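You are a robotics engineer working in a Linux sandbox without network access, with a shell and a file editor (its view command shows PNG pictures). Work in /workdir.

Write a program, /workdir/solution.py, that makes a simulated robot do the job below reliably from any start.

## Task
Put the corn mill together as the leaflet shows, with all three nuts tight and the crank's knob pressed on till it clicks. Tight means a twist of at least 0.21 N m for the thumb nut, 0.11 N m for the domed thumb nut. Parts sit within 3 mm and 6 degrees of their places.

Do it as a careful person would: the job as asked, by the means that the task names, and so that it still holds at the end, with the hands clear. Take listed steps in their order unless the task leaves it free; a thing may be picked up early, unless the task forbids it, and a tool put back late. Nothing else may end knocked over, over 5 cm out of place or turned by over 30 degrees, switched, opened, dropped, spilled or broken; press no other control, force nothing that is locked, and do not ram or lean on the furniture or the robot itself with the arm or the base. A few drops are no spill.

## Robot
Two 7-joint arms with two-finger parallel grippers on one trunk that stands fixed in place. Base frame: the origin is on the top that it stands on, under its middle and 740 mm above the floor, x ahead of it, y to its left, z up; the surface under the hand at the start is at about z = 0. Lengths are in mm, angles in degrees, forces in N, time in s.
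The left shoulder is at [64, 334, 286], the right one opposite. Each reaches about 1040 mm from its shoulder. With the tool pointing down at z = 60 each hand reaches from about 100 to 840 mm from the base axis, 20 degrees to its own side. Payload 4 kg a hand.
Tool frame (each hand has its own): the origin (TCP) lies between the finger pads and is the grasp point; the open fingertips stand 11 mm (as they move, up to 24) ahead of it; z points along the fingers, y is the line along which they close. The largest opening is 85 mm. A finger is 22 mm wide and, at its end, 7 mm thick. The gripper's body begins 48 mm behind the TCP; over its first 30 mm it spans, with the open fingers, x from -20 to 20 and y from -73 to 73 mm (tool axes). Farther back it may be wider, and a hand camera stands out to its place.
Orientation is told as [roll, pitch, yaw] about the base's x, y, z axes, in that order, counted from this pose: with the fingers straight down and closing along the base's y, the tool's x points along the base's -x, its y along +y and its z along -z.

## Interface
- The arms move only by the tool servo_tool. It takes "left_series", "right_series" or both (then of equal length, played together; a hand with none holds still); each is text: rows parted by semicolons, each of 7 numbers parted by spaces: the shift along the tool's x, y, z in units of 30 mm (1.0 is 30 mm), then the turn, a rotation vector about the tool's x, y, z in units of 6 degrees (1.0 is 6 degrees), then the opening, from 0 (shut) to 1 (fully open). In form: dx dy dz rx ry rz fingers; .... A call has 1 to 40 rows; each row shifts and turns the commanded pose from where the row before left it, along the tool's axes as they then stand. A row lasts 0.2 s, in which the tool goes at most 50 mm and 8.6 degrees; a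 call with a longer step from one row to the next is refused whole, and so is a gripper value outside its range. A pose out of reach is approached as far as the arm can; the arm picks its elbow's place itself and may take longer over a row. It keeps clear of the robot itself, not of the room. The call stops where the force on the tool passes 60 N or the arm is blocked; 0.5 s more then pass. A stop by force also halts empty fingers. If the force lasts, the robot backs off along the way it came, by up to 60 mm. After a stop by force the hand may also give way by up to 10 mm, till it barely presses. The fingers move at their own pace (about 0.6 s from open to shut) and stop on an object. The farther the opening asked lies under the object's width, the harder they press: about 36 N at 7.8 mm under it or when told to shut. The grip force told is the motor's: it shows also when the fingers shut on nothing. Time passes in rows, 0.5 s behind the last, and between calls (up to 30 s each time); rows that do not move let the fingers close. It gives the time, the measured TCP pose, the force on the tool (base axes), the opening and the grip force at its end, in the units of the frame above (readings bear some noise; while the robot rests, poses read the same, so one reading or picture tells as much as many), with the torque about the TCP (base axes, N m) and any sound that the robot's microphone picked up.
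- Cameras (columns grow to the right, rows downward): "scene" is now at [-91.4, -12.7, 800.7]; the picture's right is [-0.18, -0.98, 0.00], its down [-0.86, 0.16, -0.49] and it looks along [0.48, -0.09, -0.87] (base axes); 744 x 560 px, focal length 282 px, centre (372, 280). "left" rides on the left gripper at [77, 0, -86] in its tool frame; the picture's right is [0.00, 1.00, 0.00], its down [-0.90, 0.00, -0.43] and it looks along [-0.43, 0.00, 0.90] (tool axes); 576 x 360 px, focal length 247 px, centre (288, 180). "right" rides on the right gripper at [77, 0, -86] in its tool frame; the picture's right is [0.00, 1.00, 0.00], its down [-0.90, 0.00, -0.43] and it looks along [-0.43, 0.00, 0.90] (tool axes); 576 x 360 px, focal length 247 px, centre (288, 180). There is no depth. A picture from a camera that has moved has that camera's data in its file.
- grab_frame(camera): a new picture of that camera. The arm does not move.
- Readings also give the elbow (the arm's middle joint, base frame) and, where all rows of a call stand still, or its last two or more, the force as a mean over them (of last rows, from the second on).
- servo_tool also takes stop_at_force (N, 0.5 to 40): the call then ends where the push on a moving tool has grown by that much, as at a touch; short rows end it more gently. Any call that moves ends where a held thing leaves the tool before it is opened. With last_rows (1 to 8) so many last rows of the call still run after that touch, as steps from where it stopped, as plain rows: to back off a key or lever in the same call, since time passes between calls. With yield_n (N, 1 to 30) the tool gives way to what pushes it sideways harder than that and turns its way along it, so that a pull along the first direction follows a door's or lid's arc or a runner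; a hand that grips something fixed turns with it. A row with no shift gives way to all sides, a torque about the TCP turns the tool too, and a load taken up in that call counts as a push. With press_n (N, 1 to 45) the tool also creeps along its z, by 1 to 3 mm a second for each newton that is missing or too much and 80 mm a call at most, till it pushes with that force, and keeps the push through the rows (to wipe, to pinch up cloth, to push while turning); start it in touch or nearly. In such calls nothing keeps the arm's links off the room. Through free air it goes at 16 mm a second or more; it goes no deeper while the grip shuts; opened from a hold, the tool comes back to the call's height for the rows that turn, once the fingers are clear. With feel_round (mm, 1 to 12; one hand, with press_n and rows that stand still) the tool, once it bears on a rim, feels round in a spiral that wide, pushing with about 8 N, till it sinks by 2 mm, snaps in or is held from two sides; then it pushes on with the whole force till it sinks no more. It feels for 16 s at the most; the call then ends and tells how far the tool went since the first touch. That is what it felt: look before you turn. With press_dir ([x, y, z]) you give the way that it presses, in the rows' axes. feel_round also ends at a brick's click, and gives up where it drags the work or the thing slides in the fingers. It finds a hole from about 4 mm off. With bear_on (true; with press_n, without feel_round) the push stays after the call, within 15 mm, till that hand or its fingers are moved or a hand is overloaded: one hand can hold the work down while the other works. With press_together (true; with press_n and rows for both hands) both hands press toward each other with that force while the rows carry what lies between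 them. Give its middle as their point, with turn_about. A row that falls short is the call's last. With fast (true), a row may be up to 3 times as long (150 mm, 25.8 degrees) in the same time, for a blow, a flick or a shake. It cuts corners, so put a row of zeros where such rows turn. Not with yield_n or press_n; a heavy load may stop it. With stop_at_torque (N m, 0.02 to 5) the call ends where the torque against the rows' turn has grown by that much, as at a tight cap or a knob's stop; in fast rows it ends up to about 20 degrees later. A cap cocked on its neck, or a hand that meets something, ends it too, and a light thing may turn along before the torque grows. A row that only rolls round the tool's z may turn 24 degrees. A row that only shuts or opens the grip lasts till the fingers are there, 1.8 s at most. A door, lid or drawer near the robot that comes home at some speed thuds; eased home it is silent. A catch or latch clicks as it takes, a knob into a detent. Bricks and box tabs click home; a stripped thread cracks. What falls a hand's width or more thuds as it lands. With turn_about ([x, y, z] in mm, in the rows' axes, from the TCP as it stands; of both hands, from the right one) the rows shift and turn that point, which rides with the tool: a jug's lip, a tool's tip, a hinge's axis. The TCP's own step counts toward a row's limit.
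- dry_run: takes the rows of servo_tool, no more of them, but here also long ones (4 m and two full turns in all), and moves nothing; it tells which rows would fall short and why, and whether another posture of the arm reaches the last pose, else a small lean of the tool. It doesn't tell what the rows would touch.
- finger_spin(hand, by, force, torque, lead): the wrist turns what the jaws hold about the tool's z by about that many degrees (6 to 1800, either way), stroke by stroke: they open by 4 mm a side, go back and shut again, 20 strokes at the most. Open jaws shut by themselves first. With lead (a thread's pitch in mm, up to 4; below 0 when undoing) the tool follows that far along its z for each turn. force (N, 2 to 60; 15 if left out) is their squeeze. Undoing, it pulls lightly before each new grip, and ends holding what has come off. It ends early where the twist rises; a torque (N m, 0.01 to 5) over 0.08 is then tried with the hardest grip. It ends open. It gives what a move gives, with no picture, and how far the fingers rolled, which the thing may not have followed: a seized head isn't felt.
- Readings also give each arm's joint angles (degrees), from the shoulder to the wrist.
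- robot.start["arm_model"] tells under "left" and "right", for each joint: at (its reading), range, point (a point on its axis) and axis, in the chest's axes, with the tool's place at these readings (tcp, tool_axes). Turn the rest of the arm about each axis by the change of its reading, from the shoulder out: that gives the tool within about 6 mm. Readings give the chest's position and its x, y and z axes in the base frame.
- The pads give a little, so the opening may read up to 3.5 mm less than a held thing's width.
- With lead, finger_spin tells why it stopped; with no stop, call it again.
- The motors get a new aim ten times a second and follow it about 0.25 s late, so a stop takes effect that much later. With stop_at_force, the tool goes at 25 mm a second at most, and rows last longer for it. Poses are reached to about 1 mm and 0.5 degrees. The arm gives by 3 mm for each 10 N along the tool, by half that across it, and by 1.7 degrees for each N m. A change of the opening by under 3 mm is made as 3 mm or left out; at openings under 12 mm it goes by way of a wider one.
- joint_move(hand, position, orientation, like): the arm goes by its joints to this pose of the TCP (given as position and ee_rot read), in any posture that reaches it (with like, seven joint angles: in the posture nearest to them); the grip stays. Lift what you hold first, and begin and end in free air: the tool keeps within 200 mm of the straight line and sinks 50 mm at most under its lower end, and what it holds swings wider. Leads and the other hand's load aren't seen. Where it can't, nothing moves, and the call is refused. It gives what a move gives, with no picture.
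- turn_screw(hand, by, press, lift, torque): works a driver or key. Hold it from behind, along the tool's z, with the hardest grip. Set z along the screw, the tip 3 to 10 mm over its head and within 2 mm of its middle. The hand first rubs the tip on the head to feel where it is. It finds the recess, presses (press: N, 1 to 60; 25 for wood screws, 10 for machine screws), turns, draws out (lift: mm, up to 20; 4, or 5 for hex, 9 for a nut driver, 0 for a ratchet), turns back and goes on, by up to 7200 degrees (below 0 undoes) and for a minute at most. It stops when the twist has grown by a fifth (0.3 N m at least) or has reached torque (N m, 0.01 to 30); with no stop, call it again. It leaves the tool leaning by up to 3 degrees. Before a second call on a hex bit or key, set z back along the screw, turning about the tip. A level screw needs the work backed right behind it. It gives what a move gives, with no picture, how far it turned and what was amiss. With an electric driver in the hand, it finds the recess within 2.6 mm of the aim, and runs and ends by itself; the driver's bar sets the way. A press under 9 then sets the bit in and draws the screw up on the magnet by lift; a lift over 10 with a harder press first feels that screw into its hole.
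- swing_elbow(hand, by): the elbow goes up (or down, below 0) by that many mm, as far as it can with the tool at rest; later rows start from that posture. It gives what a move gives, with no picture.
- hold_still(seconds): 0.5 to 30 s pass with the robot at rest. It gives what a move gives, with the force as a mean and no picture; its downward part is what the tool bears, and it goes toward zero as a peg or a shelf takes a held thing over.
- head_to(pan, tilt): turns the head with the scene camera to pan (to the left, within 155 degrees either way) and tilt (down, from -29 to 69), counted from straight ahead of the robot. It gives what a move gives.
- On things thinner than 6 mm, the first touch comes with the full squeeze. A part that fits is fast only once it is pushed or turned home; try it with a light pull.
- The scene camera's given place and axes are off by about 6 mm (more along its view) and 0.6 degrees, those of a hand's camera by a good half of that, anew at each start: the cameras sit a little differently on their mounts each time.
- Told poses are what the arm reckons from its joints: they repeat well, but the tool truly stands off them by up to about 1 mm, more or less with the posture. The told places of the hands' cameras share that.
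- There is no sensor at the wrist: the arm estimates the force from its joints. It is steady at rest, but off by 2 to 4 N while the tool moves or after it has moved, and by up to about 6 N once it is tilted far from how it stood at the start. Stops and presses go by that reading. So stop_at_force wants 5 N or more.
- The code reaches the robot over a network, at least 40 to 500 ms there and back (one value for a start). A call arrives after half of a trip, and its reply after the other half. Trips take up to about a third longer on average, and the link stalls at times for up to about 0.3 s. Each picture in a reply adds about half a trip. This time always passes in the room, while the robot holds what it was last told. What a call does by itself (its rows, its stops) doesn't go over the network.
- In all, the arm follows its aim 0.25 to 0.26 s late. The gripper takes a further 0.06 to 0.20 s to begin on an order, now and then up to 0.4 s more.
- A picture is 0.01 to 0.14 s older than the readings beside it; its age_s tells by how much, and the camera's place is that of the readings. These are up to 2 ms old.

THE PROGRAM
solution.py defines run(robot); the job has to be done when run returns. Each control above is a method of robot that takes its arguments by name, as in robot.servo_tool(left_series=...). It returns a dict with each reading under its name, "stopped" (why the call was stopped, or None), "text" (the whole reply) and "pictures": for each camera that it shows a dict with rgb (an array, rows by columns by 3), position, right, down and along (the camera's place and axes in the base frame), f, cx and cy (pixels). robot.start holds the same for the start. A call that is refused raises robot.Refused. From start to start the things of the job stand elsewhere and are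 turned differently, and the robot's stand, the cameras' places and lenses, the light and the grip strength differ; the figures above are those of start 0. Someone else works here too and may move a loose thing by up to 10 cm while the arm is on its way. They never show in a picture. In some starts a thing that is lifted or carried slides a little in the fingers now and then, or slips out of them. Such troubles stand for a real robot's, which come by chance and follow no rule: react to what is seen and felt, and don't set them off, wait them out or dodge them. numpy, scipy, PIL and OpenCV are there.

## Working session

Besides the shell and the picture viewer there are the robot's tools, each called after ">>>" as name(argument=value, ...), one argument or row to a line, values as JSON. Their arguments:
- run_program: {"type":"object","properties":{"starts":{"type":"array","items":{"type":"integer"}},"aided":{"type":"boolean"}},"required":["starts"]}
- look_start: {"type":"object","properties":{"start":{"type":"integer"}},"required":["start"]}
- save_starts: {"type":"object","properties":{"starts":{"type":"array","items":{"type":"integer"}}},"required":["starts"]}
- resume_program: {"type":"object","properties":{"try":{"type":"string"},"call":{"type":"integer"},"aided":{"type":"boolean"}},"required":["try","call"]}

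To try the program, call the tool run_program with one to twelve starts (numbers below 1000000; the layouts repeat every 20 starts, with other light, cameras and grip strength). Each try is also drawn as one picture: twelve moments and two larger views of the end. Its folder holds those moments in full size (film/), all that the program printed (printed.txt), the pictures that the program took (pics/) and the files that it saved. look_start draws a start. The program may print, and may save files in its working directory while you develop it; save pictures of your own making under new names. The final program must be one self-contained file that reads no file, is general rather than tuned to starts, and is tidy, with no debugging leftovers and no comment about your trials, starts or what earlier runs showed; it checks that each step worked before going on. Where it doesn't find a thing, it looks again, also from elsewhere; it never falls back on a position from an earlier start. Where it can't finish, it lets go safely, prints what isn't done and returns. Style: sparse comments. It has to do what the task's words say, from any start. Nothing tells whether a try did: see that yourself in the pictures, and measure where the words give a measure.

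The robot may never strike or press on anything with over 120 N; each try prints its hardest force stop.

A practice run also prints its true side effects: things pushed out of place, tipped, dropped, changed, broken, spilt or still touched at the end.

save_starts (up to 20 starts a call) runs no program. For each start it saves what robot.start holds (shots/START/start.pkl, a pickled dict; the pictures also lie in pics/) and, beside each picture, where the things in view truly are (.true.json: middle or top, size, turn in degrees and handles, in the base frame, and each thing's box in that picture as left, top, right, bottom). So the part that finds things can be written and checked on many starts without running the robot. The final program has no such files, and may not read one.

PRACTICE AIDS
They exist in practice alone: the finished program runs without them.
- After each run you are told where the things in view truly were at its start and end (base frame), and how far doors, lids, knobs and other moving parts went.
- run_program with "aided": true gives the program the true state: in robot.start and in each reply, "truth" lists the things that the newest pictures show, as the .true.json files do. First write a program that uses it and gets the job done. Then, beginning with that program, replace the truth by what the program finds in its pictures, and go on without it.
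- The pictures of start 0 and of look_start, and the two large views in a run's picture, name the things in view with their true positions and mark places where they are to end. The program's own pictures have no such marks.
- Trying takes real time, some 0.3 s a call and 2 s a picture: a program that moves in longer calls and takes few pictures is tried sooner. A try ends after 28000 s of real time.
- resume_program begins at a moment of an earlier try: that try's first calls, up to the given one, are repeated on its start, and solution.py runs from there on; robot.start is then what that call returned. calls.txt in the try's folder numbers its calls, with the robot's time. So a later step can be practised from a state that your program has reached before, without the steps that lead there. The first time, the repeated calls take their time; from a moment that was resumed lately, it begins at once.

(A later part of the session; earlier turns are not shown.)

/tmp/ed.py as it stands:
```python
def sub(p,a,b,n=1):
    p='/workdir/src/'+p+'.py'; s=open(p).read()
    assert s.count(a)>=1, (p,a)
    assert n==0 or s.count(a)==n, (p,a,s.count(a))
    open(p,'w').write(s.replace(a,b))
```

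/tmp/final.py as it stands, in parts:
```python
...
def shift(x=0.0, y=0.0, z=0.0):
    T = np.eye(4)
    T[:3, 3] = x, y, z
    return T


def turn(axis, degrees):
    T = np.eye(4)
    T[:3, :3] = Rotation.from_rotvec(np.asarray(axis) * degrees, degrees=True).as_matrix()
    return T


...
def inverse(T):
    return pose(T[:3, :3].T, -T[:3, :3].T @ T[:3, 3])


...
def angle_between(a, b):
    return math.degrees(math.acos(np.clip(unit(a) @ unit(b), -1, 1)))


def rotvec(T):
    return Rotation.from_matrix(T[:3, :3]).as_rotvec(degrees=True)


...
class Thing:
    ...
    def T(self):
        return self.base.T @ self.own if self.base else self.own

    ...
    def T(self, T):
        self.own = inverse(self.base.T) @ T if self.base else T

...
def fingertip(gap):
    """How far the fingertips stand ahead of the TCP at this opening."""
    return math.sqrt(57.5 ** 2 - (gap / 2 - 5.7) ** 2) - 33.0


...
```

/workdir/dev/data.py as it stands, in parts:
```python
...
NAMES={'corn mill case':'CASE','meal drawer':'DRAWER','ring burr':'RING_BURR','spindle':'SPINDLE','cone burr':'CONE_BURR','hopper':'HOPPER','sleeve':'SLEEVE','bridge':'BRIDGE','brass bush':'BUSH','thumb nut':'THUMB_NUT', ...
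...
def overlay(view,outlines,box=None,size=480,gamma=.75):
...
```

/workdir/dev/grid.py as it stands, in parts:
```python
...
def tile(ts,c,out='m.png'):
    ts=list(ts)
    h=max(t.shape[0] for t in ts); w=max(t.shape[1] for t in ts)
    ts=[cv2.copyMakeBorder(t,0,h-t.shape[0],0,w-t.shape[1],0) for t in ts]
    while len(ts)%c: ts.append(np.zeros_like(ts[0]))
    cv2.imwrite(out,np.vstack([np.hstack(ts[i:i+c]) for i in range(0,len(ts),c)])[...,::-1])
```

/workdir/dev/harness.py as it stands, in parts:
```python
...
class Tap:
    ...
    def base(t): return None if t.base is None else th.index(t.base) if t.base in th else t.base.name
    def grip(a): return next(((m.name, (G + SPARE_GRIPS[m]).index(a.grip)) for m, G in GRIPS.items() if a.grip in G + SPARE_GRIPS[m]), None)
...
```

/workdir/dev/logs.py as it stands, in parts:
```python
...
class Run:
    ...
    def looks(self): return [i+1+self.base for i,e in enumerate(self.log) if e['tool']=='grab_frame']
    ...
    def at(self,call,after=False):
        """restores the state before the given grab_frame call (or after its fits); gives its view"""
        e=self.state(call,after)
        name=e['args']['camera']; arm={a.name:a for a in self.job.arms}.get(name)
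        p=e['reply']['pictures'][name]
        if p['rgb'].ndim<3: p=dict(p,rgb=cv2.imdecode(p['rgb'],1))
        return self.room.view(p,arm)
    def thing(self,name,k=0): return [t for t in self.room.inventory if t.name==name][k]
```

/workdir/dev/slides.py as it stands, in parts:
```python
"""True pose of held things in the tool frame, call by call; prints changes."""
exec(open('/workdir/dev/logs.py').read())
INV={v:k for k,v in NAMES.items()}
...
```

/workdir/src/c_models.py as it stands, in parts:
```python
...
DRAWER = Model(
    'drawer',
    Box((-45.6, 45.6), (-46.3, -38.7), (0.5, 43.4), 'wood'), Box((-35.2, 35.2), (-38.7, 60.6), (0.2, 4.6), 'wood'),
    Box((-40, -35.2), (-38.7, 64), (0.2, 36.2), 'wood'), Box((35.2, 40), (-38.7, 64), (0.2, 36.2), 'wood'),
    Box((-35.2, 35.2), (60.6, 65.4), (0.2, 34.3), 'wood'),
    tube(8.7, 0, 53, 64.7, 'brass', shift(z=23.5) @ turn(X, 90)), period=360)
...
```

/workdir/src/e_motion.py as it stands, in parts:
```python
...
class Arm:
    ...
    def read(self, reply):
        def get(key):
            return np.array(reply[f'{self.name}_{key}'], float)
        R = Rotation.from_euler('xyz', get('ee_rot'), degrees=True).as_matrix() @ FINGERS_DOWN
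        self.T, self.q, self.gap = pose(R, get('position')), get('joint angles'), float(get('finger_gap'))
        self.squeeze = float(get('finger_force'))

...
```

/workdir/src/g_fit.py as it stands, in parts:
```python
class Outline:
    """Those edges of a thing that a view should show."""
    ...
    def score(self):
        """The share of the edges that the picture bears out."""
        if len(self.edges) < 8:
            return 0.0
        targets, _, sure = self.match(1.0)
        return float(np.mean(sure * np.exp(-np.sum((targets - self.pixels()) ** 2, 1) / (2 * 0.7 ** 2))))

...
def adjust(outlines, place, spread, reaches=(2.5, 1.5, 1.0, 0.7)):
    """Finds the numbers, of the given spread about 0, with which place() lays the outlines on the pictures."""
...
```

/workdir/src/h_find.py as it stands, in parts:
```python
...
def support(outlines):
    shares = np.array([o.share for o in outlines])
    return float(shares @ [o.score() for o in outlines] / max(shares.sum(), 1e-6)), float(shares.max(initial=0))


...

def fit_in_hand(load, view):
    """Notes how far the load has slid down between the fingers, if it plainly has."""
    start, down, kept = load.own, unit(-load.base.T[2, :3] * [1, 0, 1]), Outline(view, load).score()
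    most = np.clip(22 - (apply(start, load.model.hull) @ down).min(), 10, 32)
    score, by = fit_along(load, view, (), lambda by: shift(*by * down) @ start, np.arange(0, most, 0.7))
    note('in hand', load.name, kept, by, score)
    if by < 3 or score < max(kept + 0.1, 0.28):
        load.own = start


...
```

```bash
cd /workdir; cat > /tmp/a.py <<'EOF'
exec(open('/workdir/dev/logs.py').read())
def swing(load,view):
    start,best=load.own,(0,None,None)
    for angle in (0,-7,7,-14,14):
        def place(v): load.own=shift(v[0],0,v[1])@shift(z=5)@turn(Y,angle+v[2])@shift(z=-5)@start
        place(np.zeros(3)); o=[Outline(view,load)]
        x=adjust(o,place,[2,3,3],(3,2,1.3,1,.7)); s=support(o)[0]
        if s>best[0]: best=s,x+[0,0,angle],load.own
    load.own=start
    return best
for d in sorted(glob.glob('runs/01[79]_start*'))[int(sys.argv[1])::2]:
    R=Run(os.path.basename(d))
    for c in R.looks():
        e=R.log[c-1]; st=e['state']
        if not st or not any(b==e['args']['camera'] for n,T,b,*_ in st['things']): continue
        v=R.at(c,True); arm={a.name:a for a in R.job.arms}[e['args']['camera']]
        if arm.load is None: continue
        th=arm.load; kept=Outline(v,th).score(); t0=time.time(); s,x,own=swing(th,v)
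        tr=[t for t in R.truth if NAMES.get(t['name']) and globals()[NAMES[t['name']]] is th.model]
        tr=min(tr,key=lambda t:np.linalg.norm(np.array(t['centre'])-th.centre)) if tr else {}
        print(d[5:],c,th.name.replace(' ','_'),arm.grip.tilt,'kept %.2f new %.2f'%(kept,s),'%.1f %.1f %.1f'%tuple(x),'true',tr.get('tilt'),'belief %.1f fit %.1f'%(angle_between(th.T[:3,2],Z),angle_between((arm.T@own)[:3,2],Z)),flush=True)
EOF
export OMP_NUM_THREADS=1 OPENBLAS_NUM_THREADS=1; (python /tmp/a.py 0 > /tmp/s0.txt & python /tmp/a.py 1 > /tmp/s1.txt; wait); cat /tmp/s0.txt /tmp/s1.txt > /tmp/s.txt; wc -l /tmp/s.txt; awk '($8-$6>0.08 && ($11>1.5||$11<-1.5)) || ($13-$15>2.5 || $15-$13>2.5)' /tmp/s.txt | sort -k3,3 | head -90
```

```text
759 /tmp/s.txt
019_start60 269 bridge 0 kept 0.56 new 0.67 -0.1 0.2 -1.9 true 0 belief 0.3 fit 2.2
019_start60 271 bridge 0 kept 0.56 new 0.66 -0.3 0.4 -1.8 true 0 belief 0.2 fit 1.6
017_start40 271 bush 30 kept 0.58 new 0.70 0.5 -1.7 1.9 true 3 belief 0.3 fit 2.0
017_start40 273 bush 30 kept 0.56 new 0.70 -0.1 -1.3 3.3 true 3 belief 0.3 fit 3.3
017_start43 268 bush 0 kept 0.59 new 0.68 -1.7 1.3 1.6 true 0 belief 0.1 fit 1.6
017_start44 286 bush 0 kept 0.57 new 0.66 -1.7 0.8 1.8 true 0 belief 0.1 fit 1.9
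017_start45 244 bush 15 kept 0.60 new 0.76 -1.7 2.1 1.8 true 0 belief 0.1 fit 1.7
017_start45 246 bush 15 kept 0.58 new 0.72 -1.6 1.8 2.0 true 0 belief 0.1 fit 1.9
017_start49 248 bush 0 kept 0.53 new 0.64 -2.6 2.1 2.2 true 0 belief 0.2 fit 2.0
019_start55 269 bush 0 kept 0.48 new 0.64 -1.8 0.5 1.6 true 0 belief 0.1 fit 1.7
019_start59 260 bush 0 kept 0.44 new 0.65 -2.6 2.6 1.6 true 0 belief 0.2 fit 1.4
017_start47 466 crank 15 kept 0.46 new 0.47 1.3 0.5 -7.1 true 3 belief 0.1 fit 7.0
017_start47 468 crank 15 kept 0.42 new 0.48 -0.2 1.4 -1.1 true 3 belief 0.1 fit 1.1
017_start49 360 crank 0 kept 0.44 new 0.57 -0.9 2.6 2.6 true 2 belief 0.1 fit 2.6
017_start49 362 crank 0 kept 0.43 new 0.53 -0.8 1.9 3.6 true 2 belief 0.1 fit 3.6
019_start60 513 crank -15 kept 0.56 new 0.65 0.4 1.5 -1.6 true 0 belief 0.1 fit 1.5
019_start61 538 crank 0 kept 0.41 new 0.70 -0.3 -3.9 4.3 true 90 belief 89.9 fit 89.9
019_start61 569 crank 50 kept 0.58 new 0.68 0.7 0.2 -2.3 true 1 belief 0.1 fit 2.2
017_start40 477 domed_nut 0 kept 0.60 new 0.68 -0.1 -0.9 1.8 true 0 belief 0.2 fit 1.8
017_start40 479 domed_nut 0 kept 0.54 new 0.67 -0.3 -1.4 4.6 true 0 belief 0.2 fit 4.6
017_start42 623 domed_nut 122 kept 0.24 new 0.50 0.6 0.0 -6.4 true 90 belief 90.1 fit 83.7
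017_start42 677 domed_nut 0 kept 0.39 new 0.52 1.6 0.5 -5.3 true 0 belief 0.3 fit 5.1
017_start47 516 domed_nut 0 kept 0.57 new 0.74 1.6 -1.0 -3.2 true 0 belief 0.1 fit 3.1
017_start47 518 domed_nut 0 kept 0.57 new 0.78 0.8 0.2 -2.4 true 0 belief 0.1 fit 2.3
019_start51 568 domed_nut 0 kept 0.48 new 0.60 1.5 -0.7 -2.4 true 0 belief 0.2 fit 2.4
019_start55 479 domed_nut 0 kept 0.55 new 0.67 -0.2 -1.6 5.6 true 0 belief 0.1 fit 5.5
019_start58 505 domed_nut 0 kept 0.63 new 0.74 0.7 0.3 -2.9 true 0 belief 0.1 fit 2.8
019_start58 507 domed_nut 0 kept 0.57 new 0.66 0.9 -0.2 -2.3 true 0 belief 0.2 fit 2.1
019_start59 470 domed_nut 0 kept 0.42 new 0.58 0.8 -2.9 5.3 true 0 belief 0.1 fit 5.3
019_start61 659 domed_nut 0 kept 0.51 new 0.67 -0.8 -0.8 4.4 true 0 belief 0.3 fit 4.6
019_start61 661 domed_nut 0 kept 0.60 new 0.69 -0.3 -1.5 4.8 true 0 belief 0.3 fit 5.0
019_start53 46 drawer 0 kept 0.19 new 0.32 -0.9 -0.7 17.9 true 38 belief 0.2 fit 18.0
019_start53 48 drawer 0 kept 0.20 new 0.34 -0.7 0.0 15.5 true 36 belief 0.4 fit 15.9
019_start53 51 drawer 0 kept 0.43 new 0.71 -1.8 0.1 8.8 true 9 belief 0.2 fit 8.7
019_start53 65 drawer 0 kept 0.37 new 0.67 -2.3 1.7 8.8 true 9 belief 0.2 fit 9.0
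019_start53 67 drawer 0 kept 0.37 new 0.67 -2.2 1.5 8.9 true 9 belief 0.2 fit 9.0
019_start53 70 drawer 0 kept 0.35 new 0.65 -2.3 1.6 8.9 true 9 belief 0.2 fit 9.0
019_start53 84 drawer 0 kept 0.22 new 0.38 -1.3 0.5 12.1 true 12 belief 0.2 fit 12.3
019_start57 48 drawer 0 kept 0.32 new 0.72 1.0 0.9 -2.8 true 3 belief 0.2 fit 3.0
019_start57 50 drawer 0 kept 0.33 new 0.74 1.1 0.9 -2.9 true 3 belief 0.2 fit 3.1
019_start57 53 drawer 0 kept 0.33 new 0.73 1.0 1.0 -2.9 true 3 belief 0.2 fit 3.1
019_start57 67 drawer 0 kept 0.27 new 0.72 1.0 1.4 -3.0 true 3 belief 0.2 fit 3.2
017_start40 183 hopper 45 kept 0.23 new 0.43 -0.6 -0.2 -1.7 true 3 belief 0.3 fit 1.9
017_start40 185 hopper 45 kept 0.21 new 0.46 -0.6 -0.4 -2.0 true 3 belief 0.0 fit 2.0
017_start41 184 hopper 30 kept 0.19 new 0.31 0.0 -1.7 -2.3 true 3 belief 0.2 fit 2.2
017_start41 186 hopper 30 kept 0.18 new 0.31 -0.0 -1.8 -2.3 true 3 belief 0.2 fit 2.2
017_start42 230 hopper -30 kept 0.45 new 0.62 1.7 -1.4 -2.6 true 3 belief 0.0 fit 2.6
017_start42 232 hopper -30 kept 0.44 new 0.60 1.7 -1.3 -2.7 true 3 belief 0.1 fit 2.7
017_start45 152 hopper 30 kept 0.18 new 0.33 -0.8 -1.3 -0.6 true 3 belief 0.1 fit 0.6
017_start45 154 hopper 30 kept 0.20 new 0.32 -0.6 -1.5 -0.8 true 3 belief 0.1 fit 0.9
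019_start53 248 hopper 45 kept 0.21 new 0.33 -1.0 -1.0 -1.0 true 3 belief 0.2 fit 1.2
019_start53 250 hopper 45 kept 0.20 new 0.32 -0.9 -1.2 -1.5 true 3 belief 0.0 fit 1.5
019_start54 200 hopper 30 kept 0.21 new 0.32 -0.1 -1.9 -1.1 true 3 belief 0.3 fit 0.8
019_start54 202 hopper 30 kept 0.20 new 0.33 -0.2 -1.7 -1.0 true 3 belief 0.3 fit 0.9
019_start56 216 hopper 30 kept 0.24 new 0.42 -0.8 -1.6 -0.2 true 3 belief 0.2 fit 0.2
019_start56 218 hopper 30 kept 0.26 new 0.43 -0.8 -1.5 -0.2 true 3 belief 0.1 fit 0.1
019_start61 206 hopper 30 kept 0.22 new 0.34 -0.2 -1.7 -1.9 true 3 belief 0.1 fit 1.9
019_start61 208 hopper 30 kept 0.22 new 0.32 -0.3 -1.6 -1.9 true 3 belief 0.1 fit 1.9
017_start42 716 knob 0 kept 0.12 new 0.42 1.2 -2.5 -13.6 true 83 belief 83.0 fit 83.1
017_start42 745 knob -45 kept 0.17 new 0.55 -2.5 4.1 5.5 true 5 belief 0.4 fit 5.8
017_start42 767 knob 0 kept 0.53 new 0.68 -1.6 1.7 2.0 true 0 belief 0.1 fit 2.0
017_start43 494 knob -65 kept 0.69 new 0.80 -3.0 0.4 12.3 true 0 belief 0.3 fit 12.2
017_start45 445 knob 0 kept 0.45 new 0.65 -1.7 3.2 -1.6 true 82 belief 82.7 fit 82.7
017_start45 496 knob 0 kept 0.56 new 0.66 -1.2 1.1 2.0 true 0 belief 0.1 fit 1.9
017_start49 432 knob 0 kept 0.50 new 0.62 -4.1 1.7 11.3 true 83 belief 82.9 fit 82.9
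019_start50 576 knob -45 kept 0.42 new 0.80 0.4 1.2 -7.6 true 3 belief 0.1 fit 7.6
019_start51 664 knob 0 kept 0.72 new 0.80 -1.1 0.6 1.6 true 0 belief 0.1 fit 1.7
019_start51 666 knob 0 kept 0.68 new 0.79 -1.1 0.4 1.8 true 0 belief 0.1 fit 1.8
019_start53 688 knob 0 kept 0.41 new 0.75 -2.7 2.8 5.5 true 83 belief 83.0 fit 83.0
019_start53 718 knob -45 kept 0.47 new 0.72 -0.2 1.9 -6.3 true 1 belief 0.3 fit 6.0
019_start54 72 knob 35 kept 0.48 new 0.77 -1.5 1.4 4.3 true 0 belief 0.1 fit 4.3
019_start57 636 knob -90 kept 0.75 new 0.85 -0.4 1.1 -2.3 true 83 belief 83.1 fit 85.4
019_start59 542 knob 55 kept 0.56 new 0.70 0.5 0.5 -4.3 true 0 belief 0.1 fit 4.2
019_start59 564 knob 0 kept 0.55 new 0.70 -1.0 1.0 1.8 true 0 belief 0.3 fit 1.6
019_start60 635 knob 110 kept 0.49 new 0.65 -0.5 0.7 1.6 true 83 belief 83.0 fit 84.6
019_start61 735 knob -35 kept 0.62 new 0.82 1.6 0.7 -11.5 true 0 belief 0.1 fit 11.4
019_start61 140 ring_burr 15 kept 0.56 new 0.81 0.2 -0.5 1.7 true 0 belief 0.0 fit 1.7
017_start40 405 setting_ring 45 kept 0.57 new 0.81 0.8 -1.1 -1.6 true 0 belief 0.1 fit 1.6
017_start40 407 setting_ring 45 kept 0.56 new 0.79 0.7 -1.0 -1.7 true 0 belief 0.2 fit 1.8
017_start48 386 setting_ring 0 kept 0.59 new 0.69 -1.1 0.8 2.5 true 0 belief 0.1 fit 2.5
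019_start50 428 setting_ring 45 kept 0.41 new 0.76 2.4 -3.1 -1.9 true 0 belief 0.2 fit 1.9
019_start50 430 setting_ring 45 kept 0.41 new 0.75 2.3 -3.0 -2.0 true 0 belief 0.2 fit 2.0
019_start55 422 setting_ring 15 kept 0.59 new 0.69 -0.8 1.2 -1.7 true 0 belief 0.2 fit 1.6
019_start55 424 setting_ring 15 kept 0.55 new 0.65 -0.8 1.1 -1.6 true 0 belief 0.2 fit 1.5
019_start60 489 setting_ring 45 kept 0.41 new 0.74 0.5 -1.3 -1.6 true 0 belief 0.1 fit 1.5
019_start60 491 setting_ring 45 kept 0.38 new 0.73 0.3 -1.2 -1.6 true 0 belief 0.1 fit 1.5
017_start40 136 spindle 30 kept 0.58 new 0.67 3.3 -2.0 -2.0 true 0 belief 0.1 fit 2.1
017_start40 374 thumb_nut 0 kept 0.51 new 0.68 -0.5 -0.7 2.3 true 2 belief 0.1 fit 2.2
017_start41 297 thumb_nut 0 kept 0.43 new 0.70 -1.9 1.4 1.8 true 1 belief 0.2 fit 1.7
017_start41 299 thumb_nut 0 kept 0.63 new 0.72 -1.0 0.3 2.6 true 1 belief 0.2 fit 2.5
```

```bash
cd /workdir; cat /tmp/ed.py; python - <<'EOF'
exec(open('/tmp/ed.py').read())
sub('h_find','''def fit_in_hand(load, view):
    """Notes how far the load has slid down between the fingers, if it plainly has."""
''','''def fit_swing(load, view):
    """Notes how far the load has swung round between the pads, if it plainly has."""
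    start, pads = load.own, shift(z=fingertip(load.base.gap) - 6)

    def fit(angle):
        def place(values):
            load.own = shift(values[0], 0, values[1]) @ pads @ turn(Y, angle + values[2]) @ inverse(pads) @ start
        place(np.zeros(3))
        outlines = [Outline(view, load)]
        adjust(outlines, place, [2, 3, 3], (3, 2, 1.3, 1, 0.7))
        return support(outlines)[0], load.own
    kept = max(Outline(view, load).score() + 0.12, 0.45), start
    load.own = max([kept, *map(fit, range(-48, 49, 6))], key=first)[1]
    note('swing', kept[0], rotvec(load.own @ inverse(start))[1], (load.own - start)[:3, 3])


def fit_in_hand(load, view):
    """Notes how far the load has slid down between the fingers, if it plainly has."""
    if load.model is DRAWER:  # it is held off its middle
        fit_swing(load, view)
''')
EOF
cat > /tmp/a.py <<'EOF'
exec(open('/workdir/dev/logs.py').read())
def note(*a): pass
for d in sorted(glob.glob('runs/01[5-9]_start*'))[int(sys.argv[1])::2]:
    if not os.path.exists(d+'/log.pkl'): continue
    R=Run(os.path.basename(d))
    for c in R.looks():
        e=R.log[c-1]; st=e['state']
        if not st or not any(b==e['args']['camera'] and n=='drawer' for n,T,b,*_ in st['things']): continue
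        v=R.at(c); arm={a.name:a for a in R.job.arms}[e['args']['camera']]
        if arm.load is None: continue
        th=arm.load; kept=Outline(v,th).score(); t0=time.time(); 
        tr=[t for t in R.truth if t['name']=='meal drawer'][0]
        def err(): h=th.hull; return np.round((h.min(0)+h.max(0))/2-tr['centre'],1)
        e0=err(); o=th.own; fit_in_hand(th,v); s=Outline(v,th).score()
        print(d[5:],c,arm.grip.tilt,'kept %.2f new %.2f'%(kept,s),'true',tr.get('tilt'),'fit %.1f'%angle_between(th.T[:3,2],Z),e0,err() if th.own is not o else '', '%.1fs'%(time.time()-t0),flush=True)
EOF
export OMP_NUM_THREADS=1 OPENBLAS_NUM_THREADS=1; (python /tmp/a.py 0 > /tmp/s0.txt & python /tmp/a.py 1 > /tmp/s1.txt; wait); cat /tmp/s0.txt /tmp/s1.txt | sort | awk '$5!=$7 || $9>1 || $5<0.55'; cat /tmp/s0.txt /tmp/s1.txt | wc -l
```

```text
def sub(p,a,b,n=1):
    p='/workdir/src/'+p+'.py'; s=open(p).read()
    assert s.count(a)>=1, (p,a)
    assert n==0 or s.count(a)==n, (p,a,s.count(a))
    open(p,'w').write(s.replace(a,b))
015_start0 72 0 kept 0.50 new 0.69 true 0 fit 0.6 [ 0.9 -4.9 -0.6] [ 1.1 -5.   0.1] 0.7s
015_start0 74 0 kept 0.52 new 0.74 true 0 fit 0.6 [ 1.3 -3.7 -0.9] [ 1.8 -3.9 -0.1] 0.7s
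015_start0 77 0 kept 0.56 new 0.74 true 0 fit 0.6 [ 0.7 -4.3 -0.4] [ 1.1 -4.5  0.3] 0.7s
015_start13 47 0 kept 0.61 new 0.75 true 0 fit 0.2 [4.  0.5 0.1] [3.9 0.2 0.7] 0.7s
015_start14 67 0 kept 0.59 new 0.71 true 0 fit 0.5 [ 5.1 -0.6 -0.7] [ 5.1 -0.6 -0.2] 0.8s
015_start14 69 0 kept 0.58 new 0.71 true 0 fit 0.6 [ 4.4 -0.  -0.7] [ 4.4 -0.1 -0.1] 0.9s
015_start2 67 20 kept 0.43 new 0.76 true 0 fit 0.4 [ 0.  -0.9 -0.1] [ 0.  -1.1  0.5] 0.8s
015_start2 85 0 kept 0.44 new 0.58 true 0 fit 0.3 [ 0.7 -0.9  0.1] [ 0.7 -0.4  0.8] 0.9s
015_start2 87 0 kept 0.39 new 0.57 true 0 fit 0.2 [ 0.8 -1.8 -0.9] [ 0.8 -1.2 -0. ] 0.9s
015_start2 90 0 kept 0.41 new 0.56 true 0 fit 0.2 [ 0.7 -2.3 -0.5] [ 0.7 -1.7  0.3] 0.9s
016_start1 366 40 kept 0.18 new 0.65 true 0 fit 0.2 [0.1 0.3 8.4] [0.1 0.3 0.4] 0.9s
016_start1 385 0 kept 0.38 new 0.69 true 0 fit 0.2 [-0.4  3.9 -0.8] [-0.5  3.8 -0.2] 0.7s
016_start1 387 0 kept 0.40 new 0.74 true 0 fit 0.2 [ 0.   4.7 -0. ] [-0.1  4.7  0.6] 0.7s
016_start1 390 0 kept 0.44 new 0.75 true 0 fit 0.2 [-0.4  4.8  0.1] [-0.5  4.8  0.6] 0.7s
016_start11 234 0 kept 0.54 new 0.54 true 0 fit 0.1 [0.5 0.2 0.3]  0.9s
016_start11 239 0 kept 0.53 new 0.66 true 0 fit 0.4 [ 0.4 -0.1  0.5] [0.4 0.3 0.4] 0.9s
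016_start12 322 40 kept 0.59 new 0.73 true 0 fit 0.4 [ 1.9 -2.8 -0.1] [ 1.6 -1.1  0.6] 0.8s
016_start12 324 40 kept 0.63 new 0.75 true 0 fit 0.2 [ 2.2 -2.7 -0.1] [ 1.9 -1.   0.6] 0.8s
016_start12 327 40 kept 0.61 new 0.74 true 0 fit 0.2 [ 2.  -3.2  0. ] [ 1.7 -1.4  0.8] 0.8s
016_start3 281 0 kept 0.61 new 0.76 true 0 fit 0.3 [ 0.4  1.6 -0.3] [0.4 2.2 0.3] 0.8s
016_start3 283 0 kept 0.60 new 0.79 true 0 fit 0.2 [ 0.   2.2 -0.2] [0.1 2.9 0.4] 0.8s
016_start3 286 0 kept 0.60 new 0.78 true 0 fit 0.3 [-0.1  1.8 -0.2] [-0.1  2.5  0.4] 0.8s
016_start6 220 40 kept 0.17 new 0.70 true 0 fit 0.2 [-0.1  1.8  7.7] [-0.1  1.8  0.3] 0.9s
017_start40 72 0 kept 0.52 new 0.70 true 0 fit 0.4 [ 0.5 -4.5 -0. ] [ 1.1 -4.7  0.9] 0.8s
017_start40 74 0 kept 0.48 new 0.72 true 0 fit 0.3 [-0.1 -4.2 -0.1] [ 0.7 -4.5  0.7] 0.8s
017_start40 77 0 kept 0.48 new 0.71 true 0 fit 0.3 [ 0.2 -4.5 -0. ] [ 0.9 -4.7  0.8] 0.8s
017_start42 94 20 kept 0.50 new 0.71 true 0 fit 0.4 [ 0.5 -2.3 -0.2] [ 0.4 -1.8 -0.4] 0.7s
017_start45 43 0 kept 0.41 new 0.62 true 0 fit 0.4 [ 3.9 -3.9 -0.4] [ 3.9 -3.9  0.6] 1.0s
017_start45 45 0 kept 0.46 new 0.66 true 0 fit 0.5 [ 3.9 -3.4 -0.2] [ 3.9 -3.3  1. ] 1.0s
017_start45 48 0 kept 0.45 new 0.65 true 0 fit 0.4 [ 3.8 -4.  -1.1] [ 3.8 -4.  -0. ] 1.0s
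017_start47 129 40 kept 0.57 new 0.70 true 0 fit 0.3 [ 3.2  4.8 -0.9] [ 2.2  5.7 -0.4] 0.8s
017_start47 131 40 kept 0.57 new 0.72 true 0 fit 0.2 [ 3.4  4.2 -0.4] [2.3 5.3 0.3] 0.8s
017_start47 134 40 kept 0.56 new 0.70 true 0 fit 0.3 [3.6 4.3 0. ] [2.4 5.5 0.7] 0.8s
017_start48 84 0 kept 0.41 new 0.64 true 0 fit 0.5 [ 0.2 -0.3 -0.4] [0.2 0.2 1.5] 0.9s
017_start48 86 0 kept 0.44 new 0.68 true 0 fit 0.4 [ 0.6 -0.4 -0.8] [0.6 0.2 1.1] 0.9s
017_start48 89 0 kept 0.45 new 0.68 true 0 fit 0.5 [-0.1 -0.1 -0.5] [-0.1  0.4  1.3] 0.9s
019_start52 84 40 kept 0.54 new 0.66 true 0 fit 0.8 [ 1.3 -1.8  0.5] [ 1.1 -0.5  0.8] 0.7s
019_start52 89 40 kept 0.53 new 0.53 true 0 fit 0.1 [ 1.6 -1.7  0. ]  0.7s
019_start60 94 0 kept 0.52 new 0.66 true 0 fit 0.2 [ 0.5 -4.3 -0.3] [ 1.2 -4.5  0.6] 0.7s
019_start60 96 0 kept 0.45 new 0.66 true 0 fit 0.3 [ 0.2 -3.9 -0.5] [ 1.2 -4.2  0.6] 0.8s
019_start60 99 0 kept 0.46 new 0.67 true 0 fit 0.4 [ 0.7 -3.9 -0.3] [ 1.8 -4.2  0.7] 0.7s
105Traceback (most recent call last):
  File "/tmp/a.py", line 8, in <module>
    if not st or not any(b==e['args']['camera'] and n=='drawer' for n,T,b,*_ in st['things']): continue
                     ~~~^^^^^^^^^^^^^^^^^^^^^^^^^^^^^^^^^^^^^^^^^^^^^^^^^^^^^^^^^^^^^^^^^^^^^
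  File "/tmp/a.py", line 8, in <genexpr>
    if not st or not any(b==e['args']['camera'] and n=='drawer' for n,T,b,*_ in st['things']): continue
                            ~~~~~~~~~^^^^^^^^^^
KeyError: 'camera'
```

```bash
cd /workdir; python - <<'EOF'
exec(open('/tmp/ed.py').read())
sub('h_find','''    kept = max(Outline(view, load).score() + 0.12, 0.45), start
    load.own = max([kept, *map(fit, range(-48, 49, 6))], key=first)[1]
    note('swing', kept[0], rotvec(load.own @ inverse(start))[1], (load.own - start)[:3, 3])
''','''    kept = Outline(view, load).score()
    score, load.own = max(map(fit, range(-48, 49, 6)), key=first)
    note('swing', kept, score, rotvec(load.own @ inverse(start))[1], (load.own - start)[:3, 3])
    if abs(rotvec(load.own @ inverse(start))[1]) < 1.5 or score < max(kept + 0.1, 0.4):
        load.own = start
''')
EOF
sed -i "s/glob.glob('runs\/01\[5-9\]_start\*')/glob.glob('runs\/019_start*')/" /tmp/a.py
export OMP_NUM_THREADS=1 OPENBLAS_NUM_THREADS=1; (python /tmp/a.py 0 > /tmp/s0.txt & python /tmp/a.py 1 > /tmp/s1.txt; wait); cat /tmp/s0.txt /tmp/s1.txt | sort | awk '$5!=$7 || $9>1'; cat /tmp/s0.txt /tmp/s1.txt | wc -l; grep -n "drawer\|TROUBLE" runs/019_start53/notes.txt | head -30 | cut -c1-200
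```

```text
019_start53 46 0 kept 0.19 new 0.57 true 38 fit 28.3 [10.2 18.  21.8] [12.1 23.  32.7] 1.2s
019_start53 48 0 kept 0.20 new 0.41 true 36 fit 28.7 [10.1 17.2 21.5] [12.3 23.  33.4] 1.2s
019_start53 51 0 kept 0.28 new 0.42 true 9 fit 26.2 [ 5.7  5.1 12.6] [ 7.   8.3 21.8] 1.2s
019_start53 65 0 kept 0.37 new 0.67 true 9 fit 9.0 [5.8 4.4 3.3] [ 5.   0.9 -0.6] 0.7s
019_start53 67 0 kept 0.37 new 0.67 true 9 fit 9.0 [5.9 4.4 3.3] [ 5.1  0.8 -0.5] 0.7s
019_start53 70 0 kept 0.35 new 0.65 true 9 fit 9.0 [6.3 5.2 3.1] [ 5.5  1.7 -0.8] 0.7s
019_start53 84 0 kept 0.22 new 0.51 true 12 fit 12.5 [-5.   1.5  6.5] [-0.5  1.5 -2.4] 0.7s
019_start57 48 0 kept 0.32 new 0.72 true 3 fit 3.0 [ 2.8 -0.8  2.2] [ 2.8 -0.4  0.5] 0.9s
019_start57 50 0 kept 0.33 new 0.74 true 3 fit 3.1 [ 2.3 -1.6  2.2] [ 2.3 -1.3  0.5] 0.8s
019_start57 53 0 kept 0.33 new 0.73 true 3 fit 3.1 [ 2.4 -1.   1.4] [ 2.4 -0.6 -0.3] 0.8s
019_start57 67 0 kept 0.27 new 0.72 true 3 fit 3.2 [ 2.9 -1.1  1.8] [ 2.9 -0.7 -0.4] 0.8s
47
7:[32 63s] found drawer 0.58 [209.09   3.13  21.8 ] 1.0 [(0.47, 'drawer', 4, 1.0), (0.41, 'drawer', 21, 1.0)]
25:[34 99s] reach for drawer left 0 2.02
26:[37 111s] confirm drawer 0.76 0.95 [ 1.12 -0.62  0.  ] 0.01
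28:[39 114s] confirm drawer 0.62 0.79 [-0.09 -0.22  0.  ] -0.15
31:[46 127s] in hand drawer 0.19 5.45 0.25
33:[48 135s] in hand drawer 0.2 4.4 0.28
35:[51 139s] in hand drawer 0.28 9.66 0.43
37:[62 153s] TROUBLE the drawer does not enter
38:[65 162s] in hand drawer 0.37 0.6 0.38
40:[67 170s] in hand drawer 0.37 0.76 0.41
42:[70 174s] in hand drawer 0.35 0.76 0.37
44:[81 188s] TROUBLE the drawer does not enter
45:[84 203s] in hand drawer 0.22 3.0 0.26
46:[87 210s] let go drawer [ 0.    0.   -0.54] [ 3.  -2.1  7. ]
49:[95 222s] found drawer 0.68 [195.18 113.99  21.8 ] 1.0 [(0.68, 'drawer', 4, -1.0), (0.48, 'drawer', 24, 1.0)]
50:[101 251s] found drawer 0.7 [195.59 114.03  21.8 ] 1.0 [(0.7, 'drawer', 0, 1.0), (0.5, 'drawer', 4, -1.0)]
52:[101 251s] reach for drawer right 0 5.44
53:[105 293s] confirm drawer 0.79 0.96 [ 1.12 -0.8   0.  ] 0.09
54:[107 295s] confirm drawer 0.69 0.84 [-0.22  0.25  0.  ] 0.17
57:[114 308s] in hand drawer 0.62 0.21 0.65
59:[116 316s] in hand drawer 0.62 0.24 0.65
61:[119 320s] in hand drawer 0.61 0.26 0.64
63:[122 328s] let go drawer [-1.    0.    2.49] [-1.1 -1.1 -0.5]
65:[128 338s] drawer 31.3 0.58
68:[139 369s] drawer 1.02 0.8
78:[151 397s] TROUBLE the ring burr slipped out of the fingers
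210:[356 859s] TROUBLE the thumb nut is not where it was
225:[377 915s] TROUBLE the thumb nut slipped out of the fingers
```

```bash
cd /workdir; cat > /tmp/a.py <<'EOF'
exec(open('/workdir/dev/logs.py').read())
R=Run('019_start53'); ims=[]
for c in (39,46,48,51,65,84):
    v=R.at(c); th=R.thing('drawer')
    if th.base: fit_in_hand(th,v)
    print(c,[t for t in R.truth if t['name']=='meal drawer'][0],th.centre,[a.gap for a in R.job.arms])
    ims.append(overlay(v,[Outline(v,th)],box=((40,0),(400,360)),size=440))
tile(ims,3)
for i in range(38,52): e=R.log[i]; print(i+1,e['tool'],e['reply'].get('left_finger_gap'),e['reply'].get('left_position'),e['reply'].get('stopped'))
EOF
python /tmp/a.py
```

```text
39 {'name': 'meal drawer', 'centre': [210.0, 2.0, 22.0], 'size': [92.0, 131.0, 44.0], 'yaw': 4.0, 'tilt': 0, 'foot_top_z': [0.0, 44.0]} [210.21   2.5   21.8 ] [23.6, 85.2]
[0 0s] swing 0.19 0.58 -28.38 [-14.23   0.   -13.23]
[0 0s] in hand drawer 0.57 0.01 0.57
46 {'name': 'meal drawer', 'centre': [285.0, -86.0, 191.0], 'size': [92.0, 131.0, 44.0], 'yaw': -105.0, 'tilt': 38, 'foot_top_z': [144.0, 238.0]} [292.56 -65.49 223.36] [8.0, 85.2]
[0 0s] swing 0.2 0.41 -29.06 [-15.27  -0.   -14.61]
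[0 0s] in hand drawer 0.41 5.33 0.43
48 {'name': 'meal drawer', 'centre': [285.0, -88.0, 44.0], 'size': [92.0, 131.0, 44.0], 'yaw': -106.0, 'tilt': 36, 'foot_top_z': [-3.0, 90.0]} [292.59 -67.39  77.38] [8.0, 85.2]
[0 0s] swing 0.28 0.45 -26.09 [-11.65   0.   -11.44]
[0 0s] in hand drawer 0.42 10.89 0.5
51 {'name': 'meal drawer', 'centre': [289.0, -76.0, 28.0], 'size': [92.0, 131.0, 44.0], 'yaw': -107.0, 'tilt': 9, 'foot_top_z': [-1.0, 58.0]} [291.36 -70.14  49.87] [8.0, 85.2]
[0 0s] swing 0.37 0.66 8.86 [7.05 0.   4.06]
[0 0s] in hand drawer 0.67 0.01 0.67
65 {'name': 'meal drawer', 'centre': [288.0, -73.0, 209.0], 'size': [92.0, 131.0, 44.0], 'yaw': -107.0, 'tilt': 9, 'foot_top_z': [179.0, 239.0]} [288.83 -73.39 208.07] [8.0, 85.2]
[0 0s] swing 0.22 0.51 12.3 [9.1  0.   8.54]
[0 0s] in hand drawer 0.51 0.04 0.51
84 {'name': 'meal drawer', 'centre': [199.0, 113.0, 110.0], 'size': [92.0, 131.0, 44.0], 'yaw': 0.0, 'tilt': 12, 'foot_top_z': [76.0, 144.0]} [198.62 114.47 107.55] [8.0, 85.2]
39 grab_frame None None None
40 servo_tool 23.6 [232.6, -38.7, 75.9] None
41 servo_tool 23.6 [232.6, -38.7, 54.5] None
42 servo_tool 8.0 [232.6, -38.7, 54.5] None
43 servo_tool 8.0 [232.4, -38.9, 84.6] None
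44 servo_tool 8.0 [232.3, -39.3, 150.0] None
45 joint_move 8.0 [244.8, -76.1, 245.7] None
46 grab_frame None None None
47 servo_tool 8.0 [244.4, -78.3, 98.3] None
48 grab_frame None None None
49 servo_tool 8.0 [243.9, -78.7, 97.8] None
50 servo_tool 8.0 [243.9, -78.8, 73.2] None
51 grab_frame None None None
52 servo_tool 8.0 [243.4, -76.3, 78.9] None
```

View /workdir/m.png

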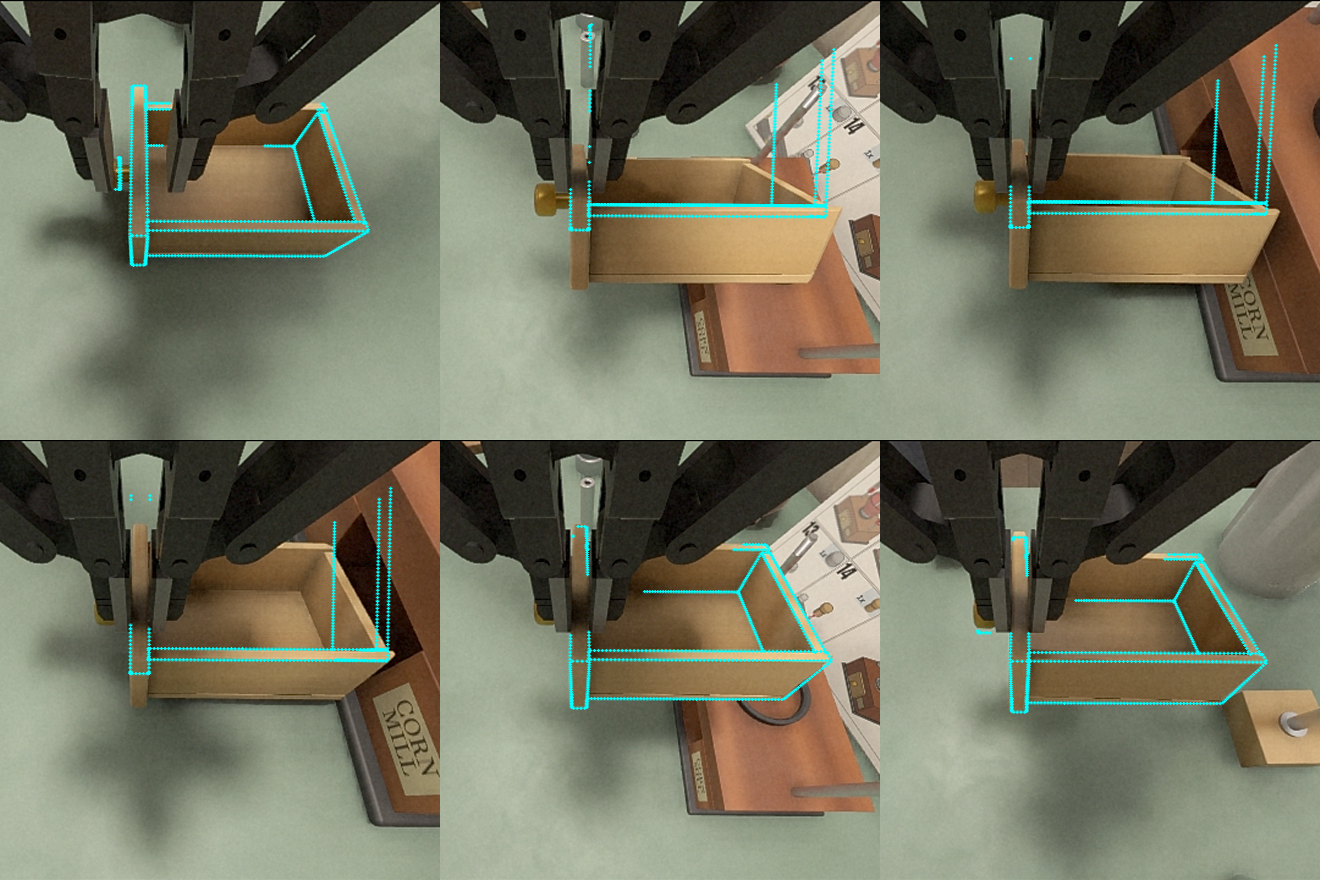

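```bash
cd /workdir; python - <<'EOF'
exec(open('/tmp/ed.py').read())
s=open('src/h_find.py').read()
a=s.index('def fit_swing'); b=s.index('def fit_in_hand')
s=s[:a]+'''def fit_swing(load, view):
    """Notes how far the load has swung down round the pads, if it plainly has."""
    arm, start, kept = load.base, load.own, Outline(view, load).score()
    pads = shift(z=fingertip(arm.gap) - 6)
    sense = np.sign(np.cross(load.centre - (arm.T @ pads)[:3, 3], -Z) @ arm.T[:3, 1])

    def fit(angle, slide):
        def place(values):
            swing = pads @ turn(Y, sense * angle + values[2]) @ inverse(pads)
            load.own = shift(values[0], 0, slide + values[1]) @ swing @ start
        place(np.zeros(3))
        outlines = [Outline(view, load)]
        adjust(outlines, place, [3, 3, 3], (3, 2, 1.3, 1, 0.7))
        return support(outlines)[0], load.own
    score, load.own = max(itertools.starmap(fit, itertools.product(range(0, 61, 6), (0, 6))), key=first)
    note('swing', kept, score, rotvec(load.own @ inverse(start))[1], (load.own - start)[:3, 3])
    if abs(rotvec(load.own @ inverse(start))[1]) < 1.5 or score < max(kept + 0.1, 0.4):
        load.own = start


'''+s[b:]
open('src/h_find.py','w').write(s)
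EOF
python /tmp/a.py | head -24 | cut -c1-220
```

```text
39 {'name': 'meal drawer', 'centre': [210.0, 2.0, 22.0], 'size': [92.0, 131.0, 44.0], 'yaw': 4.0, 'tilt': 0, 'foot_top_z': [0.0, 44.0]} [210.21   2.5   21.8 ] [23.6, 85.2]
[0 0s] swing 0.19 0.35 44.27 [33.07  0.    8.83]
[0 0s] in hand drawer 0.19 5.45 0.25
46 {'name': 'meal drawer', 'centre': [285.0, -86.0, 191.0], 'size': [92.0, 131.0, 44.0], 'yaw': -105.0, 'tilt': 38, 'foot_top_z': [144.0, 238.0]} [291.38 -69.24 212.82] [8.0, 85.2]
[0 0s] swing 0.2 0.36 44.1 [32.35  0.    8.88]
[0 0s] in hand drawer 0.2 4.4 0.28
48 {'name': 'meal drawer', 'centre': [285.0, -88.0, 44.0], 'size': [92.0, 131.0, 44.0], 'yaw': -106.0, 'tilt': 36, 'foot_top_z': [-3.0, 90.0]} [291.19 -72.    65.61] [8.0, 85.2]
[0 0s] swing 0.28 0.48 11.89 [ 6.76  0.   11.13]
[0 0s] in hand drawer 0.48 0.04 0.48
51 {'name': 'meal drawer', 'centre': [289.0, -76.0, 28.0], 'size': [92.0, 131.0, 44.0], 'yaw': -107.0, 'tilt': 9, 'foot_top_z': [-1.0, 58.0]} [290.11 -74.33  29.1 ] [8.0, 85.2]
[0 0s] swing 0.37 0.66 8.86 [7.05 0.   4.06]
[0 0s] in hand drawer 0.67 0.01 0.67
65 {'name': 'meal drawer', 'centre': [288.0, -73.0, 209.0], 'size': [92.0, 131.0, 44.0], 'yaw': -107.0, 'tilt': 9, 'foot_top_z': [179.0, 239.0]} [288.83 -73.39 208.07] [8.0, 85.2]
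[0 0s] swing 0.22 0.51 12.3 [9.1  0.   8.54]
[0 0s] in hand drawer 0.51 0.04 0.51
84 {'name': 'meal drawer', 'centre': [199.0, 113.0, 110.0], 'size': [92.0, 131.0, 44.0], 'yaw': 0.0, 'tilt': 12, 'foot_top_z': [76.0, 144.0]} [198.62 114.47 107.55] [8.0, 85.2]
39 grab_frame None None None
40 servo_tool 23.6 [232.6, -38.7, 75.9] None
41 servo_tool 23.6 [232.6, -38.7, 54.5] None
42 servo_tool 8.0 [232.6, -38.7, 54.5] None
43 servo_tool 8.0 [232.4, -38.9, 84.6] None
44 servo_tool 8.0 [232.3, -39.3, 150.0] None
45 joint_move 8.0 [244.8, -76.1, 245.7] None
46 grab_frame None None None
```

View /workdir/m.png

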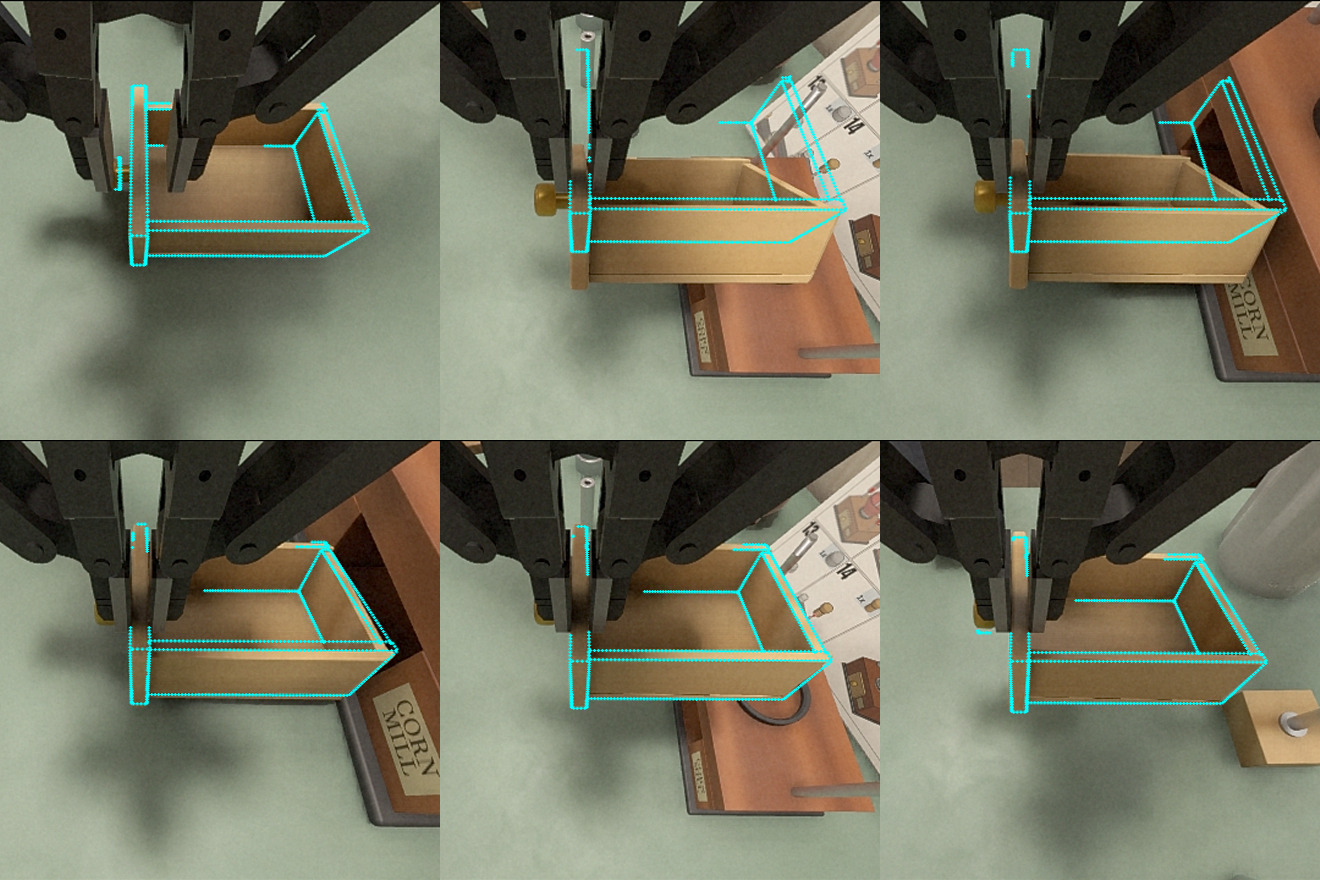

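```bash
cd /workdir; cat > /tmp/b.py <<'EOF'
exec(open('/workdir/dev/logs.py').read())
R=Run('019_start53'); ims=[]
for c in (46,48,51,65,84):
    v=R.at(c); th=R.thing('drawer'); arm=th.base; start=inverse(arm.grip.T) if c==46 else start; pads=shift(z=fingertip(arm.gap)-6); res=[]
    print('start',start[:3,3])
    for a,x,z in itertools.product(range(6,48,6),(-10,-5,0,5,10),(-5,0,5,10)):
        def place(v): th.own=shift(x+v[0],v[3],z+v[1])@pads@turn(Y,a+v[2])@turn(X,v[4])@turn(Z,v[5])@inverse(pads)@start
        place(np.zeros(6)); o=[Outline(v,th)]; s=adjust(o,place,[3,3,3,.5,1,1],(3,2,1.3,1,.7)); res.append((Outline(v,th).score(),s+[x,z,a,0,0,0],th.own))
    res.sort(key=first,reverse=True)
    for r in res[:2]: print(c,round(r[0],2),r[1])
    th.own=res[0][2]; ims.append(overlay(v,[Outline(v,th)],box=((40,0),(400,360)),size=440))
tile(ims,3)
EOF
python /tmp/b.py
```

```text
start [-20.   -42.5   54.47]
46 0.65 [ 5.34 10.77 37.27  0.15 -0.67 -1.11]
46 0.58 [ 5.36 10.58 37.3  -0.36  0.22  0.47]
start [-20.   -42.5   54.47]
48 0.66 [ 5.2  10.13 35.46  0.3  -1.17 -0.89]
48 0.56 [ 5.23  7.94 38.61  0.31 -1.06 -0.8 ]
start [-20.   -42.5   54.47]
51 0.76 [ 1.12  9.57  8.62 -0.05 -0.    0.4 ]
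51 0.59 [ 1.85  8.25  6.91  0.35 -0.56 -0.44]
start [-20.   -42.5   54.47]
65 0.78 [ 1.07  9.7   8.6  -0.03 -0.68  0.21]
65 0.78 [ 1.04  9.82  8.61 -0.03 -0.63  0.22]
start [-20.   -42.5   54.47]
84 0.5 [ 1.06  6.54 16.77  0.36 -1.68 -0.25]
84 0.5 [ 2.24  7.03  5.93  0.4  -1.95 -0.04]
```

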